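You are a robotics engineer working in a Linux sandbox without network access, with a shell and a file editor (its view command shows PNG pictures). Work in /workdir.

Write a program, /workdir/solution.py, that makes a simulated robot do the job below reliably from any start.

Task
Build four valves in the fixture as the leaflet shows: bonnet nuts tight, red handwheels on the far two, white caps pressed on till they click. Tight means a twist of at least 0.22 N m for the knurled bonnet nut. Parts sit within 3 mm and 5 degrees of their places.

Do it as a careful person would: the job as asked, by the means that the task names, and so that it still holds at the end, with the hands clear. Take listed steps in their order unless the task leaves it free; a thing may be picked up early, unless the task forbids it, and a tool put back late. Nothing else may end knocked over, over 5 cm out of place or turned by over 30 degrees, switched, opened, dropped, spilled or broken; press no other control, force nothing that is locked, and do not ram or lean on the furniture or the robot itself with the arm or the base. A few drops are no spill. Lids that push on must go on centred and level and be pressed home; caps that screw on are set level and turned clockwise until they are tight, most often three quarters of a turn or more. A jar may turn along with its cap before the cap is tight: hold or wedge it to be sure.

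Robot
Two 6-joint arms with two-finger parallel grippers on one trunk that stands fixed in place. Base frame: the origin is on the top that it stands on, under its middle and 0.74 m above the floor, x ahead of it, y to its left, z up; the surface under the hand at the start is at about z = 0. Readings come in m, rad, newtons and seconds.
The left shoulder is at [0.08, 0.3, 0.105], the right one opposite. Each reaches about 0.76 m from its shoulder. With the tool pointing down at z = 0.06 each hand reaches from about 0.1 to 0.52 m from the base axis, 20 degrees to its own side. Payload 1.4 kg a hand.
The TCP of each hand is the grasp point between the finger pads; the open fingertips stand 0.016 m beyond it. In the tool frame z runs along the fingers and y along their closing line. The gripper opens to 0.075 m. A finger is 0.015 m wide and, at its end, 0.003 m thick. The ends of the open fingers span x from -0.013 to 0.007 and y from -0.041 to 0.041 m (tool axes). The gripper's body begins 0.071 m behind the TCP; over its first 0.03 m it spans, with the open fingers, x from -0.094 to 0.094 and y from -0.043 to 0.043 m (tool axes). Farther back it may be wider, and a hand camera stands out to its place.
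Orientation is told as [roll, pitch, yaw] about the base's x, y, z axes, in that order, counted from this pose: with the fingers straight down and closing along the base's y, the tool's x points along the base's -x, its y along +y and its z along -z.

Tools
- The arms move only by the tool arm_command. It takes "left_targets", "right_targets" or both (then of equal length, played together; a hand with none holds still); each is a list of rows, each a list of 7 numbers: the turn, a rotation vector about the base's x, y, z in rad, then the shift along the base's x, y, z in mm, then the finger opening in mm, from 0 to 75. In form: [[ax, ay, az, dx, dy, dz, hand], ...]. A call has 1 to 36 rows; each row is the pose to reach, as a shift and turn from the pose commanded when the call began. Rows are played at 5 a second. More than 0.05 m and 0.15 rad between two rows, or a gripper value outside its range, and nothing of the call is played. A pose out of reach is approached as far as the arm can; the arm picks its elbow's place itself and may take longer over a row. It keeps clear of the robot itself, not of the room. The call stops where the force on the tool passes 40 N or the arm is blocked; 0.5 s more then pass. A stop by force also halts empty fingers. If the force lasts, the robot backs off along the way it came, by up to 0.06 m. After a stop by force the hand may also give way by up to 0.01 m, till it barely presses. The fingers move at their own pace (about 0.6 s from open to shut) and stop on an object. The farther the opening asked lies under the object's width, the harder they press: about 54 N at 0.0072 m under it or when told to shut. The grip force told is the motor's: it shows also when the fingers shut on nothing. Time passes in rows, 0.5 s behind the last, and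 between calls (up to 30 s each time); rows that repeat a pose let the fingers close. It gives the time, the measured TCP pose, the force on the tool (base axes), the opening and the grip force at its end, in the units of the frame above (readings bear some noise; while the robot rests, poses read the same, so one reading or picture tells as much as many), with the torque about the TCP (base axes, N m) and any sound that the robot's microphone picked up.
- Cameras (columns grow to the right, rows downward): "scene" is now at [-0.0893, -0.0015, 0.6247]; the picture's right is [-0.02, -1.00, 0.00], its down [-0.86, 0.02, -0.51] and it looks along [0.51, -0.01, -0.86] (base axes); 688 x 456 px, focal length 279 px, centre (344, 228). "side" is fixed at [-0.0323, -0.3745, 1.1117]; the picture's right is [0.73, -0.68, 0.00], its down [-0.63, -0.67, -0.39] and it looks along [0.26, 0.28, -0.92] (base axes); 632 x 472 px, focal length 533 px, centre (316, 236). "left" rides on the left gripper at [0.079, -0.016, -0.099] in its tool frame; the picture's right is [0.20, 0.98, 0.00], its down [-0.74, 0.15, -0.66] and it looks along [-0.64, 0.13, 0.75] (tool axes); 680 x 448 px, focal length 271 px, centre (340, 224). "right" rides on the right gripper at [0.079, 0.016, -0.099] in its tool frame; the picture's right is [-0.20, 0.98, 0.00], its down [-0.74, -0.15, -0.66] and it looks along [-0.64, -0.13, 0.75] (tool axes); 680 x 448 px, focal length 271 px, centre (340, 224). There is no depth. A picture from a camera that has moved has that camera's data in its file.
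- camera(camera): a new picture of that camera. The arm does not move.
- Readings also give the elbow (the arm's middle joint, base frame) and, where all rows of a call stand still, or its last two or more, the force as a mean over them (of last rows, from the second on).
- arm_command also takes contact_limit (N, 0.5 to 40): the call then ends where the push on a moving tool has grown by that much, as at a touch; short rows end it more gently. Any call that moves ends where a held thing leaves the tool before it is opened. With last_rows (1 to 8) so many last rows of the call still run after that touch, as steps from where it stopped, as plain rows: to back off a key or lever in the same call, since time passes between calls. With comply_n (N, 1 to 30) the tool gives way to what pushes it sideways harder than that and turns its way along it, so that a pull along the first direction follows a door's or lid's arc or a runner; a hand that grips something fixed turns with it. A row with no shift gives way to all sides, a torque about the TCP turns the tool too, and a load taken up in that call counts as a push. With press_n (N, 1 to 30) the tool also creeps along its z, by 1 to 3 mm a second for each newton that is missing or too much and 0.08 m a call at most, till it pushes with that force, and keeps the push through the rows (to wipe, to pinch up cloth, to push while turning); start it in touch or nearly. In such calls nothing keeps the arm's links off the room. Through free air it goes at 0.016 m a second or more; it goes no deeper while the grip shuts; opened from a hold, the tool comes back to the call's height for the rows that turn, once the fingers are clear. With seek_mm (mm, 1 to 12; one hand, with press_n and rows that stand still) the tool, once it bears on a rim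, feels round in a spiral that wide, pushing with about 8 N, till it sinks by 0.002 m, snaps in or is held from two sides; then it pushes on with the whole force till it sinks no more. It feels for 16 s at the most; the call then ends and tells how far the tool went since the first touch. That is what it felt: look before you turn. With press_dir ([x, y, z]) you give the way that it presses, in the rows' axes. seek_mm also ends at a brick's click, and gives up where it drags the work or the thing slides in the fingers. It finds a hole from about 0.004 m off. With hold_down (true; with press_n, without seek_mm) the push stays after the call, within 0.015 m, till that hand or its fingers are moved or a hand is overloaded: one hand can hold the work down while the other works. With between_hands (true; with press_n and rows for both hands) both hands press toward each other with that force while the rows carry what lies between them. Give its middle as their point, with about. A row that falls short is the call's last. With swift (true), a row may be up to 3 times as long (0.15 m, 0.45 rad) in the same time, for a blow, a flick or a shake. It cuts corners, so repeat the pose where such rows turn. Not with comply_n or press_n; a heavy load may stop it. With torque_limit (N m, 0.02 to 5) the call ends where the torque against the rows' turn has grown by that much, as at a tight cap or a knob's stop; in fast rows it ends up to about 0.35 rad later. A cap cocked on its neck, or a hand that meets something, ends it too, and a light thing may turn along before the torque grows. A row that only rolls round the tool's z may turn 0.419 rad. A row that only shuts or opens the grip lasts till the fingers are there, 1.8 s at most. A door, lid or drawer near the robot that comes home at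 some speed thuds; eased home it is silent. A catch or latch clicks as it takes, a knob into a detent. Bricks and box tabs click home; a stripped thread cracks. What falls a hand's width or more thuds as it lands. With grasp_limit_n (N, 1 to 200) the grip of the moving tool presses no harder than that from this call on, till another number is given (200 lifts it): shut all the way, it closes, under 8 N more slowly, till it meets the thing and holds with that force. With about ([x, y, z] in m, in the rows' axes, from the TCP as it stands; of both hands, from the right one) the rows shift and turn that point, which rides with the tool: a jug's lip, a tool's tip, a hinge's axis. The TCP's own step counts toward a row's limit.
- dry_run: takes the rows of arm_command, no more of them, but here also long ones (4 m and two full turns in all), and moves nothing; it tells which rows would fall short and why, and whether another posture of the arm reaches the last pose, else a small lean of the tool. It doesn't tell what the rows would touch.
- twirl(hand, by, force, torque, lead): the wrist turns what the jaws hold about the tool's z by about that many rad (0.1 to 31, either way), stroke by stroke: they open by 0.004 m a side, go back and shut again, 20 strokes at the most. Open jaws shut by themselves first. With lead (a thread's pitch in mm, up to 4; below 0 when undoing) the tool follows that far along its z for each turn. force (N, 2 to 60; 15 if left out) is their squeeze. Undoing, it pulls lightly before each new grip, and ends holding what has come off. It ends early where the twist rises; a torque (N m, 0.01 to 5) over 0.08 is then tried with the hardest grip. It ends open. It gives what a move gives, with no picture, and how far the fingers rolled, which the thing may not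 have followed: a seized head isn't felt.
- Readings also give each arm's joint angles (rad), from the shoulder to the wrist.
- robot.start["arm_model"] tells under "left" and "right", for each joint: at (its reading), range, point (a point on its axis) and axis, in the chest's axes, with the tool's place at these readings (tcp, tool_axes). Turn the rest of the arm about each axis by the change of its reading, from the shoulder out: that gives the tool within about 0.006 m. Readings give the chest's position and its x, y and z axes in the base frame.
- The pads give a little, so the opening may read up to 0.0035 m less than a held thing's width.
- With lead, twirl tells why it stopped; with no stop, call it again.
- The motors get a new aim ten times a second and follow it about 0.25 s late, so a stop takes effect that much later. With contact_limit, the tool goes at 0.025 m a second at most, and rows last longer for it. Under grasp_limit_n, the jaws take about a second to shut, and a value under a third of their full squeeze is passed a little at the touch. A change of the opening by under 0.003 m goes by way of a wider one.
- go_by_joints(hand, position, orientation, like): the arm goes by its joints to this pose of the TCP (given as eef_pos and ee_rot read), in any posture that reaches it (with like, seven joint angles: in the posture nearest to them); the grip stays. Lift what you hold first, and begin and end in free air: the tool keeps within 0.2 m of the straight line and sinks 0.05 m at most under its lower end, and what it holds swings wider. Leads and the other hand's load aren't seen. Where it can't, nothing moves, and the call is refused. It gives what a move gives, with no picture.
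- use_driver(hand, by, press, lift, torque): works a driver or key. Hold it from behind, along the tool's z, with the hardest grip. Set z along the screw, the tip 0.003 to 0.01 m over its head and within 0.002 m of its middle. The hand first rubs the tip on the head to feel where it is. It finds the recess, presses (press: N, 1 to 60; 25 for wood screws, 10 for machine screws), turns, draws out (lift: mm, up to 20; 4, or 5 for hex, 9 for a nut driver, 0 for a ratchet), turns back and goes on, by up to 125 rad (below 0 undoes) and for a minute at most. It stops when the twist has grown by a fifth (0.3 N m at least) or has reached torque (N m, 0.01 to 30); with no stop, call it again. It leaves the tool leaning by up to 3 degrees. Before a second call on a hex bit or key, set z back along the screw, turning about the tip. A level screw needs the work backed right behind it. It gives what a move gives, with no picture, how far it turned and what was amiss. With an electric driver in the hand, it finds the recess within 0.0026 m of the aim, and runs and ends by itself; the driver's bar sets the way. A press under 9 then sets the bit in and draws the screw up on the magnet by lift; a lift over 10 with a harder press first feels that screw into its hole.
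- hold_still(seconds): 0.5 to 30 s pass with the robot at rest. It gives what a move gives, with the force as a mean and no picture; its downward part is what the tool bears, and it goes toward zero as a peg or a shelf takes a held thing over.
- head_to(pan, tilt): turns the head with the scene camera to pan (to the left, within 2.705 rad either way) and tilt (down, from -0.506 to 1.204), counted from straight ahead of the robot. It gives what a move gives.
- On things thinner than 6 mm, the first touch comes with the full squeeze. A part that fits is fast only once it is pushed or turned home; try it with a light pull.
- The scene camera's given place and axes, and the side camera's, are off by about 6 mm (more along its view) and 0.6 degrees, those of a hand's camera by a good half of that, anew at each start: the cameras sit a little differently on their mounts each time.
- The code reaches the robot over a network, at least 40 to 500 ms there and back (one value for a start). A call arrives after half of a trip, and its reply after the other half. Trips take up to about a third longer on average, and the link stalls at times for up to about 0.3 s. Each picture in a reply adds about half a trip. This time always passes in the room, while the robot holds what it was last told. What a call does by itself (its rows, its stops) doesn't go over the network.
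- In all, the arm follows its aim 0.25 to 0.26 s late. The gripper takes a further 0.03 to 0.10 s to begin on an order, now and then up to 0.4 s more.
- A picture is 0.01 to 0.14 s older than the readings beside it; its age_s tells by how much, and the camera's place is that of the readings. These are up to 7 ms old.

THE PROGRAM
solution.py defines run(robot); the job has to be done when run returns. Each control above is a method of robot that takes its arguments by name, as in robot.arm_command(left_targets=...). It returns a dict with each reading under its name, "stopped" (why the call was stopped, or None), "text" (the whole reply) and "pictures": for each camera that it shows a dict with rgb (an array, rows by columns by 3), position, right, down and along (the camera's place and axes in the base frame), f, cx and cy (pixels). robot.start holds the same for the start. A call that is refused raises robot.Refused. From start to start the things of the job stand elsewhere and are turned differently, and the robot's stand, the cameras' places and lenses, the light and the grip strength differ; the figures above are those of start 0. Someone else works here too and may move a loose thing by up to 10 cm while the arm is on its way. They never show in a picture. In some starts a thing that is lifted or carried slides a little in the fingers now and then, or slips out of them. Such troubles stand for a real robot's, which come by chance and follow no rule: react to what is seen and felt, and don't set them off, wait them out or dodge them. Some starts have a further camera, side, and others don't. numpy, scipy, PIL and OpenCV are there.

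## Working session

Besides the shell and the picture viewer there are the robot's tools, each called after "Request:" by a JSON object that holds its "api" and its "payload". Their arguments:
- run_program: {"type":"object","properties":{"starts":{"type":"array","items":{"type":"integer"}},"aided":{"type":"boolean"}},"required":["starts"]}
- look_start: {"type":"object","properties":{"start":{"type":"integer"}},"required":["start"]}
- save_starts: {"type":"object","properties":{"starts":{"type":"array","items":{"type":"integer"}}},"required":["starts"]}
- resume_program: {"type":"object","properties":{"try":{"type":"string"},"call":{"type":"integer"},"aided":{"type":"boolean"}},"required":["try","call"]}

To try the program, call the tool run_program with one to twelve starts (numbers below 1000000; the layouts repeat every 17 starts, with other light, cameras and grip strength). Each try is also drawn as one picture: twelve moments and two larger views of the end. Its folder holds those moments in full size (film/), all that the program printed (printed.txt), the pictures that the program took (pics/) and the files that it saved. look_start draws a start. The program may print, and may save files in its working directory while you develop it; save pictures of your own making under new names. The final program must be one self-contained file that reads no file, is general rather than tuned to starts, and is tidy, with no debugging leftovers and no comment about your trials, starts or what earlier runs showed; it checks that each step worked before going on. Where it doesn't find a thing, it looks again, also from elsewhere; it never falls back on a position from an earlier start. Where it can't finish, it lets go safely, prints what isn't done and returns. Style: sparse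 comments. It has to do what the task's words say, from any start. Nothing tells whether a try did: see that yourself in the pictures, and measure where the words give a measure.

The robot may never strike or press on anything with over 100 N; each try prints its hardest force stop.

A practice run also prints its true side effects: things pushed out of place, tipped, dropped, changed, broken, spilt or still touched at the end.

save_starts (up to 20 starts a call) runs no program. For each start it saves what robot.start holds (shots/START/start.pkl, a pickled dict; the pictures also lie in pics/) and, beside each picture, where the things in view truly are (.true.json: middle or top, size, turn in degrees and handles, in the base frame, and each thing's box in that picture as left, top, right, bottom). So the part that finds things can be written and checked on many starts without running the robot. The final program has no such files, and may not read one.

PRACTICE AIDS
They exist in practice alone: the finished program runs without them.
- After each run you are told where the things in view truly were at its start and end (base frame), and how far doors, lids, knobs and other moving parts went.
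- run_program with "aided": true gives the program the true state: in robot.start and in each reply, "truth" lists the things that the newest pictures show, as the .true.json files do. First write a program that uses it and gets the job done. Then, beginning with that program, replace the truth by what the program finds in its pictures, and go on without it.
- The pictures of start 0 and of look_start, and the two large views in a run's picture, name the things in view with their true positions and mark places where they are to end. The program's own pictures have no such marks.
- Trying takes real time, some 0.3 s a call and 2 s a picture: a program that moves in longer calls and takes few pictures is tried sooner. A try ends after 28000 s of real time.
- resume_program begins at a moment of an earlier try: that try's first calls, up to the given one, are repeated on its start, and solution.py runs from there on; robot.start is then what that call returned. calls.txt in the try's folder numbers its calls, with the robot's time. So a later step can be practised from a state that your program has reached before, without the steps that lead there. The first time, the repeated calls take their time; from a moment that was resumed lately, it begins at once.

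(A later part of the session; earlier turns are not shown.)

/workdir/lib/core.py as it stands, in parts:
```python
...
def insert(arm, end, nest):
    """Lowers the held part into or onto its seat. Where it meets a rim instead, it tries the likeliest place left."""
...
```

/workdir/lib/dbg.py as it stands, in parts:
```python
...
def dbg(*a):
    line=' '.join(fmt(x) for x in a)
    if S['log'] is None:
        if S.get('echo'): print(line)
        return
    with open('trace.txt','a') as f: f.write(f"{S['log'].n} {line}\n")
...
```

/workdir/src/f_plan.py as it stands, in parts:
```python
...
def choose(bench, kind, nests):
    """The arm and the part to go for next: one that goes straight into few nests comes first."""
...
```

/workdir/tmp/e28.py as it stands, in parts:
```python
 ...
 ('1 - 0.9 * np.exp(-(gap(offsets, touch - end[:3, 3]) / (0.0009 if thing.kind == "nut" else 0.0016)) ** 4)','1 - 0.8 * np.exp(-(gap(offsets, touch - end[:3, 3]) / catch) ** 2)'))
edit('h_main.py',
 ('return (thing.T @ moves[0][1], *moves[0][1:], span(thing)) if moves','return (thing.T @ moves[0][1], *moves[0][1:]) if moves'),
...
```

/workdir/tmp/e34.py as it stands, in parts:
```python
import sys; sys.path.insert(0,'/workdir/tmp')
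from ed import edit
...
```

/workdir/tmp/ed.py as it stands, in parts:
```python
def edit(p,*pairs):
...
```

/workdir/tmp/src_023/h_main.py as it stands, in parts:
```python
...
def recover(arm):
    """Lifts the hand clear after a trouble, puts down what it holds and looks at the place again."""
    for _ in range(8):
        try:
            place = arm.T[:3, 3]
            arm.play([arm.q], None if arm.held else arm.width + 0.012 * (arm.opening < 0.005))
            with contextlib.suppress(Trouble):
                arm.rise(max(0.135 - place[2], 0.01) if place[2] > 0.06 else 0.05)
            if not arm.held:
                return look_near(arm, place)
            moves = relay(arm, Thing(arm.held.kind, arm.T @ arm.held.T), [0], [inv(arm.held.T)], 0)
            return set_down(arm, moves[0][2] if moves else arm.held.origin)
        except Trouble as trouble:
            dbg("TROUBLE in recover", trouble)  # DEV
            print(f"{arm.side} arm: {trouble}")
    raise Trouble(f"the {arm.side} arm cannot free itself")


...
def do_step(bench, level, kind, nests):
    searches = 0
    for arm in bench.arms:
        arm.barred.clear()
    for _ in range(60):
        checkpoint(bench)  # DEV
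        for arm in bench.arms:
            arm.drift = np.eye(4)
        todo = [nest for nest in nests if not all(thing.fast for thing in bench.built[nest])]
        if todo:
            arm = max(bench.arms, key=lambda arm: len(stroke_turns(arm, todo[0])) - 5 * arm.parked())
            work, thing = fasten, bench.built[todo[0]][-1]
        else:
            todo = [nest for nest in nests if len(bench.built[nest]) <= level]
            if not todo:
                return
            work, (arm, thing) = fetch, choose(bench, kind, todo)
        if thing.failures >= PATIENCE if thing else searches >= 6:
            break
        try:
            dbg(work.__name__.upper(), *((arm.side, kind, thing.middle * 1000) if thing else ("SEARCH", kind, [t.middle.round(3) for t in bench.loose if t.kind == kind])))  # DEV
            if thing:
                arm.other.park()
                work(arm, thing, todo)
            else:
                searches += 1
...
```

```bash
cd /workdir && cat src/c_bench.py
```

```text
# ---------------------------------------------------------------- what stands on the bench

HUES = {"body": "grey", "spindle": "brass", "nut": "brass", "red wheel": "red", "blue wheel": "blue", "cap": "grey"}
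NEAR = 0.0015  # metres a pixel, below which a part's edges can be fitted
YAWS = turn(np.radians(np.arange(0, 360, 15))[:, None] * UP)
RACK = np.array([[-0.102, -0.023, 0], [0.102, 0.023, 0.021]])
LEAFLET = np.array([[0, -0.215, 0], [0.12, 0.215, 0.31]])
PRINT = np.array([[0.004, -0.208, 0], [0.01, 0.208, 0.31]])
POST = np.array([[0.008, 0, 0], [-0.1, 0, 0.54]])
POST_FOOT = np.array([[-0.048, -0.048, 0], [0.048, 0.048, 0.05]])
ARM_FOOT = np.array([[-0.036, -0.102, 0], [0.036, 0.102, 0.003]])


class Thing:
    def __init__(self, kind, T, merit=0.0, eye=None):
        self.kind, self.shape, self.T, self.merit = kind, SHAPES[kind], T, merit
        self.eye = self.middle + UP if eye is None else eye
        self.origin, self.failures, self.fast, self.sure = T, 0, False, False

    @property
    def middle(self):
        return apply(self.T, self.shape.middle)

    @property
    def upright(self):
        return tilt_of(self.T) < 0.35

    def hulls(self):
        return [apply(self.T, hull) for hull in self.shape.hulls]

    def check_side(self, view, free):
        """Takes that one of the look-alike poses which the picture speaks for; tells whether it is another than before."""
        k = (shown_face if self.shape.hollow else open_side)(view, self.shape, self.T, free)
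        self.sure |= k is not None
        if self.shape.hollow and not self.sure:
            k = int(self.T[2, 2] < -0.9)
        if k:
            self.T = sharpen(view, self.shape, lookalikes(self.shape, self.T)[k], free)[0]
        return bool(k)


def ways_to_lie(shape, rarity):
    """Orientations of a part that stands (0), has fallen over (1) or leans on something (2), in groups of one kind."""
    leaning = [(tilt, side) for tilt in np.radians(np.arange(22, 180, 22))
               for side in np.arange(0, 6.2, 7 if shape.round else 0.4 / np.sin(tilt))]
    return [YAWS[:1 if shape.round and not tilt else None] @ tipped(tilt, side) for tilt, side in ([(0, 0)], shape.falls, leaning)[rarity]]


def outlines(mask, radius):
    return list(cv2.findContours(cv2.morphologyEx(mask, cv2.MORPH_OPEN, disc(radius)), cv2.RETR_EXTERNAL, cv2.CHAIN_APPROX_NONE)[0])


class Blob:
    """A patch of one hue, cut out of a picture at a coarse scale."""

    def __init__(self, view, mask, free, pixel):
        x, y, w, h = cv2.boundingRect(mask)
        self.view, self.pixel, self.middle = view, pixel, np.array([x + w / 2, y + h / 2])
        self.scale, size = min(1, 60 / (w + h)), np.array([w, h]) + max(w, h) + 12
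        self.origin = self.middle - size / 2
        warp = np.c_[np.eye(2), -self.origin] * self.scale
        self.mask, self.free = (cv2.warpAffine(m.astype(np.float32), warp, (size * self.scale).astype(int)) for m in (mask, free))
        self.centre = tuple(np.array(self.mask.shape) // 2)

    def overlaps(self, shape, T):
        """How well the part's outline matches the blob under each shift. In a near picture the blob may hold other parts too."""
        drawn = np.zeros(2 * np.array(self.mask.shape), np.float32)
        pixels = (self.view.project(apply(T, shape.points)) - self.origin) * self.scale * 2 + 0.5
        for hull in (np.clip(pixels, -999, 999) * 16).astype(np.int32).reshape(len(shape.hulls), -1, 2):
            cv2.fillConvexPoly(drawn, cv2.convexHull(hull), 1, shift=4)
        drawn = cv2.resize(drawn, self.mask.shape[::-1], interpolation=cv2.INTER_AREA)
        wider = cv2.dilate(drawn, disc(1 + int(0.003 * self.scale / self.pixel)))
        inside, near, seen = (cv2.filter2D(image, -1, kernel, borderType=cv2.BORDER_CONSTANT)
                              for image, kernel in ((self.mask, drawn), (self.mask, wider), (self.free, drawn)))
        stray, share = (self.mask.sum() - near) * (0.2 if self.pixel < NEAR else 1), seen / (drawn.sum() + 1)
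        return np.where(share > 0.5, inside / (seen + near - inside + stray + 1) * np.abs(share) ** 0.3, 0)

    def match(self, shape, R, level):
        """Rests a part on a level under the blob; gives the overlap of the two outlines and the pose."""
        height = level + (R @ shape.middle)[2] - (shape.points @ R[2]).min()
        _, overlap, _, best = cv2.minMaxLoc(self.overlaps(shape, shape.resting(R, self.view.on_level(self.middle, height), level)))
        shift = np.subtract(best, self.centre[::-1]) / self.scale
        return overlap, shape.resting(R, self.view.on_level(self.middle + shift, height), level)


def refit(view, shape, T, spread, free, axes=np.eye(3)):
    """Fits a part's edges near a pose, with the spread of turns and shifts given in the axes. Gives the pose, the share
    of its edges that fit, and the weight of that evidence."""
    frame, camera = pose(axes), view.T
    T, view.T = inv(frame) @ T, inv(frame) @ camera
    pixel = np.linalg.norm(T[:3, 3] - view.T[:3, 3]) / view.f
    shifts = grid(2, min(1, 1.2 * pixel / max(spread[3:])), np.diag(spread[3:])[np.argsort(spread[3:])[1:]])
    start, _ = best_shift(view, shape.edges, T, shifts, free)
    T, share, count = fit_edges(view, shape.edges, T, spread, free, start, apply(T, UP * shape.grip), (3, 2, 1.5, 1.5))
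    view.T = camera
    return frame @ T, share * min(1, count / 20), count * (1 - 0.55 / max(share, 0.1))


def lookalikes(shape, T):
    """Poses that an outline hardly tells apart: a flat part either way up, a standing body by quarter turns."""
    if shape.hollow:
        return [T, T @ pose(rot_y(np.pi), 2 * shape.middle)]
    return [T] if shape.round or T[2, 2] < 0.93 else [T @ pose(R) for R in YAWS[::6]]


def open_side(view, shape, T, free):
    """The quarter turns that bring a standing body's side without a pipe to where the picture shows none; None if in doubt."""
    sides, signs = lookalikes(shape, T), []
    if len(sides) < 4 or np.linalg.norm((T - view.T)[:3, 3]) / view.f > NEAR:
        return None
    for side in sides:
        others = [apply(other, PIPE.points) for other in sides if other is not side]
        drawn, clear = view.cover([apply(side, PIPE.points)]), free & view.without(others + [apply(T, np.vstack(shape.hulls[8:]))], 2)
        share = fit_edges(view, PIPE.edges, side, [0.002, 0.002, 0.02, 0.0005, 0.0005, 0.0005], clear, reaches=(2, 1.5))[1]
        area = (drawn & clear).sum() + 1
        metal = (drawn & clear & view.colours["pale"]).sum() / area
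        signs.append(min(1, 6 * area / (drawn.sum() + 99)) * (np.sqrt(metal * share) - 0.35))
    return np.argmin(signs) if np.ptp(sorted(signs)[:2]) > 0.12 else None


def shown_face(view, shape, T, free):
    """0 if a flat part shows the face, hollow or closed, that its pose turns to the camera, 1 if the other; None if in doubt."""
    sight = apply(inv(T), view.T[:3, 3]) - shape.middle
    if abs(unit(sight)[2]) < 0.35 or np.linalg.norm(sight) / view.f > NEAR:
        return None
    face, *radii = shape.hollow
    expected = (face > shape.middle[2]) == (sight[2] > 0)
    rings = [view.project(apply(T, shape.circle(np.eye(3), r, face if expected else shape.top - face, 0, 24)[:, :3])) for r in radii]
    seen = np.all([sample(free, ring, cv2.INTER_NEAREST) for ring in rings], 0)
    if seen.sum() < 10:
        return None
    inner, outer = (sample(view.soft, ring[seen]).mean(1) + 5 for ring in rings)
    return int((np.percentile(inner / outer, 25) < 0.81) != expected)


def sharpen(view, shape, T, free, play=0.003, lean=0.007, across=None):
    """Refines the pose of a resting part; it may be turned a little, or lean in the rack. Fingers may hold it across."""
    turns = []
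    if not shape.round or abs(T[2, 2]) < 0.85:
        turns = np.outer([-0.1, 0.1], UP)
    elif shape is SHAPES["spindle"] and tilt_of(T) > 0.08 - 25 * T[2, 3]:
        turns, lean = grid(0.14, 0.14), 0.05
    guesses = [(T, 0)] + [(moved(T, np.r_[vector, 0, 0, 0], T[:3, 3]), 3) for vector in turns]
    yaw, narrow = (0, play) if across is None else (heading(across), 0.0005)
    spread = [lean, lean, 0.07, narrow, play, 0.001 + 0.03 * lean]
    fits = [(refit(view, shape, guess, spread, free, rot_z(yaw)), doubt) for guess, doubt in guesses]
    return max(fits, key=lambda fit: fit[0][2] - fit[1])[0][:2]


def identify(blob, kinds, level, free, thorough):
    """The part that explains a blob best, or None."""
    view, pixel, best = blob.view, blob.pixel, (0.0, None)
    for rarity, good_enough in enumerate((1.23, 0.97, 0)[:2 + thorough]):
        tried = []
        for kind in kinds:
            for group in ways_to_lie(SHAPES[kind], rarity):
                matches = [(*blob.match(SHAPES[kind], R, level(kind)), kind) for R in group]
                tried += [match for k, match in enumerate(matches) if matches[k - 1][0] <= match[0] >= matches[k + 1 - len(group)][0]]
        tried.sort(key=lambda match: -match[0])
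        for overlap, T, kind in tried[:2 + 5 * rarity]:
            if overlap > max(0.5, tried[0][0] - 0.12):
                shape, share = SHAPES[kind], 0.55
                if pixel < NEAR:
                    guesses = lookalikes(shape, T) if shape.hollow and not rarity else [T]
                    T, share = max((sharpen(view, shape, guess, free, 0.0015 + pixel, (0.007, 0.02, 0.12)[rarity]) for guess in guesses),
                                   key=lambda fit: fit[1])
                    overlap = blob.overlaps(shape, T)[blob.centre]
                score = 0.75 * (overlap + share) - (0.02 + 40 * pixel) * rarity
                dbg("cand", rarity, kind, np.degrees(tilt_of(T)), overlap, share) if VERBOSE else 0  # DEV
                if score > best[0] and overlap + share > 1.13 + 0.05 * rarity:
                    best = score, Thing(kind, T, score - 250 * pixel, view.T[:3, 3])
        if best[0] > good_enough:
            break
    if best[1]:
        best[1].check_side(view, free)
    return best[1]


def box_distance(points, box):
    beyond = np.maximum(box[0] - points, points - box[1])
    return np.linalg.norm(np.maximum(beyond, 0), axis=-1) + np.minimum(beyond.max(-1), 0)


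def rod_distance(points, a, b):
    along = np.clip(((points - a) * (b - a)).sum(-1) / ((b - a) ** 2).sum(-1), 0, 1)
    return np.linalg.norm(points - a - along[..., None] * (b - a), axis=-1)


def arm_rods(joints):
    """An arm's links as (end, end, radius), from its joint places."""
    foot = joints[..., 0, :] * [1, 1, 0]
    links = ((1, 2, 0.042), (2, 3, 0.045), (3, 4, 0.045), (4, 6, 0.09))
    return [(foot, joints[..., 0, :], 0.043)] + [(joints[..., i, :], joints[..., j, :], radius) for i, j, radius in links]


class Bench:
    def __init__(self, fixture):
        self.fixture = fixture
        self.leaflet = self.rack = None
        self.loose, self.built, self.arms = [], [[] for _ in NESTS], []

    def stand(self):
        """Where the robot's base frame lies in the bench's."""
        return pose(p=np.mean([arm.foot() for arm in self.arms], 0) - [BASES["left"][0], 0, 0])

    def boxes(self):
        blocks = np.array([BLOCKS[:, 0].min(0), BLOCKS[:, 1].max(0)])
        boxes = {"plate": (self.fixture, PLATE), "lugs": (self.fixture, LUGS), "blocks": (self.fixture, blocks),
                 "leaflet": (self.leaflet, LEAFLET), "print": (self.leaflet, PRINT), "rack": (self.rack, RACK),
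                 "post": (self.stand(), POST_FOOT), **{arm.side: (pose(p=arm.foot()), ARM_FOOT) for arm in self.arms}}
        return {name: (T, box) for name, (T, box) in boxes.items() if T is not None}

    def hulls(self, names, margin=0.004):
        return [apply(T, corners(box + [[-margin], [margin]])) for name, (T, box) in self.boxes().items() if name in names]

    def post(self):
        return *apply(self.stand(), POST), 0.028

    def mounted(self):
        return [thing for stack in self.built for thing in stack]

    def hulls_before(self, view, place):
        """The outlines of the parts that may hide a place from a camera."""
        things = self.mounted() + [thing for thing in self.loose if thing.merit > 0.7]
        eye = view.T[:3, 3]
        return [hull for thing in things if gap(thing.middle, eye) < gap(place, eye) - 0.02 for hull in thing.hulls()]

    def level(self, place, kind):
        """The height of what a part would stand on here; a spindle sinks into the rack."""
        in_rack = (0.005, 0.002) if kind == "spindle" else (0.02, -0.006)
        for T, box, height, margin in ((self.rack, RACK, *in_rack), (self.fixture, PLATE, PLATE_TOP, -0.006)):
            if T is not None and box_distance(apply(inv(T), place)[:2], box[:, :2]) < margin:
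                return height
        return 0.0

    def grounded(self, view, thing):
        """An upright part's pose, moved along the line of sight toward the table if it is only a little off it."""
        sight = unit(view.T[:3, 3] - apply(thing.T, UP * thing.shape.grip))
        height = apply(thing.T, UP * thing.shape.foot)[2] * (thing.upright and not self.level(thing.middle, thing.kind))
        return pose(p=-1.15 * sight * height * np.exp(-(height / 0.0018) ** 2)) @ thing.T

    def distance(self, points, ignore=()):
        """Distance of points from everything on the bench but the table and the robot, up to 0.1 m."""
        nearest = np.full(points.shape[:-1], 0.1)
        for T, box in self.boxes().values():
            nearest = np.minimum(nearest, box_distance(apply(inv(T), points), box))
        for thing in self.loose + self.mounted():
            near = np.abs(points - thing.middle).max(-1) < 0.11
            if thing not in ignore and near.any():
                nearest[near] = np.minimum(nearest[near], thing.shape.distance(apply(inv(thing.T), points[near])))
        return nearest

    def robot_hulls(self, view):
        ball = unit(grid(1, 1, np.eye(3)))
        rods = [rod for arm in self.arms for rod in arm_rods(arm.joint_places(arm.q))]
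        rods = [(a, b, r) for a, b, r in rods if rod_distance(view.T[:3, 3], a, b) > r + 0.05] + [self.post()]
        loads = [hull for arm in self.arms for hull in arm.load_hulls()]
        return [np.vstack([a + ball * r, b + ball * r]) for a, b, r in rods] + loads

    def note_leaflet(self, view):
        white = view.colours["white"] & view.without(self.robot_hulls(view))
        for contour in sorted(cv2.findContours(white, cv2.RETR_EXTERNAL, cv2.CHAIN_APPROX_SIMPLE)[0], key=cv2.contourArea)[:-4:-1]:
            ring = view.on_level(cv2.approxPolyDP(cv2.convexHull(contour), 4, True)[:, 0], 0)
            edges = [(a, b) for a, b in zip(ring, np.roll(ring, 1, 0)) if 0.36 < abs(a[1] - b[1]) < gap(a, b) < 0.5]
            if edges:
                a, b = sorted(min(edges, key=lambda e: e[0][0] + e[1][0]), key=lambda p: p[1])
                if 0.3 < a[0] < 0.9:
                    self.leaflet = pose(rot_z(np.arctan2(a[0] - b[0], b[1] - a[1])) @ rot_y(0.55), (a + b) / 2 - [0.008, 0, 0])
                    return

    def note_rack(self, view):
        masks = view.colours
        clear = view.without(self.hulls(self.boxes(), 0) + self.robot_hulls(view))
        clear &= 1 - cv2.morphologyEx(1 - masks["mat"], cv2.MORPH_OPEN, disc(20))
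        rack, score = find_pattern(view, clear * (masks["slate"] + masks["grey"] - masks["white"]), RACK[None], 12)
        self.rack = rack if score > 0.55 else None

    def note(self, view, around=None):
        """Brings the list of loose parts up to date with a picture; gives the parts that it shows."""
        masks = dict(view.colours)
        built = [hull for thing in self.mounted() for hull in thing.hulls()]
        clear = view.without(self.hulls(["print"], 0) + self.robot_hulls(view) + built, 2)
        low = view.T[2, 3] < 0.4
        fittings = [apply(self.fixture, corners(box + [[-0.002], [0.002]])) for box in (*BLOCKS, LABEL)]
        plate = view.cover([apply(self.fixture, corners(PLATE)[1::2])]) * low
        bare = clear & view.without(fittings, 2) & (plate | view.without(self.hulls(set(self.boxes()) - {"rack"}), 1))
        masks["grey"] = masks["pale"] & (1 - view.plain(masks["grey"]) * low)
        for thing in list(self.loose):
            drawn = view.cover(thing.hulls())
            close = np.linalg.norm(thing.middle - view.T[:3, 3]) < 0.4
            if close and sample(clear, view.project(np.vstack(thing.hulls())), cv2.INTER_NEAREST).mean() > 0.7:
                if (drawn & clear & masks[HUES[thing.kind]]).sum() < 0.1 * (drawn & clear).sum():
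                    self.loose.remove(thing)
        seen = [thing for hue in ("brass", "red", "blue", "grey")
                for thing in self.parts_in(view, hue, masks, bare if hue == "grey" else clear, around)]
        return [self.merge(thing, around is not None) for thing in seen]

    def parts_in(self, view, hue, masks, free, around):
        mask = cv2.morphologyEx(masks[hue] & free, cv2.MORPH_CLOSE, disc(5 if hue == "brass" else 1)) & (1 - masks["mat"] | masks["dark"] | masks["pale"])
        contours = outlines(cv2.morphologyEx(mask, cv2.MORPH_CLOSE, disc(1)), 1)
        whole = len(contours)
        for k, contour in enumerate(contours):
            place = view.on_level((contour.min(0) + contour.max(0))[0] / 2, 0.02)
            distance = np.linalg.norm(place - view.T[:3, 3])
            rays = unit(view.on_level(contour[::2, 0], 0.02) - view.T[:3, 3])
            size, pixel = np.linalg.norm(np.ptp(rays, axis=0)) * distance, distance / view.f
            kinds = [kind for kind, shape in SHAPES.items()
                     if HUES[kind] == hue and 0.4 < size / np.linalg.norm(np.ptp(shape.points, axis=0)) < 1.4 + 0.6 * (pixel < NEAR)]
            if (not kinds or rays[:, 2].mean() > -0.35 or min(gap(place, base) for base in BASES.values()) > 0.75
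                    or place[0] < -0.1 or (around is not None and gap(place, around) > 0.13)):
                continue
            patch = cv2.drawContours(np.zeros_like(mask), [contour], 0, 1, -1) & free
            area = patch.sum()
            if area * pixel ** 2 < 0.00008 or (hue == "grey" and (patch & masks["white"]).sum() < (0.03 if "body" in kinds else 0.15) * area):
                continue
            sought = around is not None and gap(place, around) < 0.05 and pixel < 0.001
            thing = identify(Blob(view, patch, free, pixel), kinds, lambda kind: self.level(place, kind), free, sought)
            if thing and (k < whole or thing.merit > 0.85):
                ring = (cv2.dilate(patch, disc(7)) - cv2.dilate(patch, disc(2))) & free
                off_the_mat = (ring & masks["mat"]).sum() < 0.2 * ring.sum() and not self.level(place, thing.kind)
                thing.merit -= 0.5 * off_the_mat * (not sought)
                yield thing
                free = free & view.without(thing.hulls(), 2)
                contours += outlines(patch & free, 3) * int(pixel < NEAR)

    def merge(self, new, fresh):
        """Two sightings are of one part if the line of sight of the poorer passes through the better."""
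        for old in sorted(self.loose, key=lambda old: gap(old.middle, new.middle)):
            poorer, better = sorted((old, new), key=lambda thing: thing.merit)
            radius = max(old.shape.radius, new.shape.radius)
            in_line = rod_distance(better.middle, poorer.eye, poorer.middle) < 0.008 + radius and poorer.merit < 0.85
            neighbours = old.kind == new.kind and gap(old.eye, new.eye) == 0
            if HUES[old.kind] == HUES[new.kind] and not neighbours and gap(old.middle, new.middle) < (0.04 if in_line else 0.008) + radius:
                fragment = new.shape.radius < old.shape.radius / 2
                if new.merit > old.merit - 0.25 * fresh + 0.6 * fragment:
                    if old.kind == new.kind and old.sure > new.sure:
                        axis = 2 * new.shape.round
                        new.T = next((T for T in lookalikes(new.shape, new.T) if T[:, axis] @ old.T[:, axis] > 0.8), new.T)
                    old.kind, old.shape, old.T, old.merit, old.eye = new.kind, new.shape, new.T, new.merit, new.eye
                    old.sure |= new.sure
                return old
        self.loose.append(new)
        return new
```

```bash
cd /workdir && cat > tmp/e35.py <<'EOF'
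import sys; sys.path.insert(0,'/workdir/tmp')
from ed import edit
edit('h_main.py',
("""    searches = 0
""","""    searches = troubles = 0
"""),
("""            work, (arm, thing) = fetch, choose(bench, kind, todo)
""","""            search_due = troubles >= 4 * (searches + 1)
            work, (arm, thing) = fetch, (None, None) if search_due else choose(bench, kind, todo)
"""),
("""        except Trouble as trouble:
            dbg("TROUBLE", trouble)  # DEV
            print(f"{trouble}; trying again")
""","""        except (Trouble, bench.arms[0].robot.Refused) as trouble:
            dbg("TROUBLE", trouble)  # DEV
            print(f"{trouble}; trying again")
            troubles += 1
"""))
EOF
python3 tmp/e35.py && python3 build.py && python3 -c "
import sys; sys.path.insert(0,'lib'); import core; print('ok')" && rm -rf tmp/src_024 && cp -r src tmp/src_024 && cat solution.py && df -h /workdir | tail -1 && du -sh runs
```

```text
ok
import os; os.environ['OPENBLAS_NUM_THREADS']='1'
import sys; sys.path.insert(0,'/workdir/lib')
from dbg import *
import core
@guarded
def run(robot):
    core.run(Log(robot))
/dev/vda        252G   17G   65G  21% /
14G	runs
```

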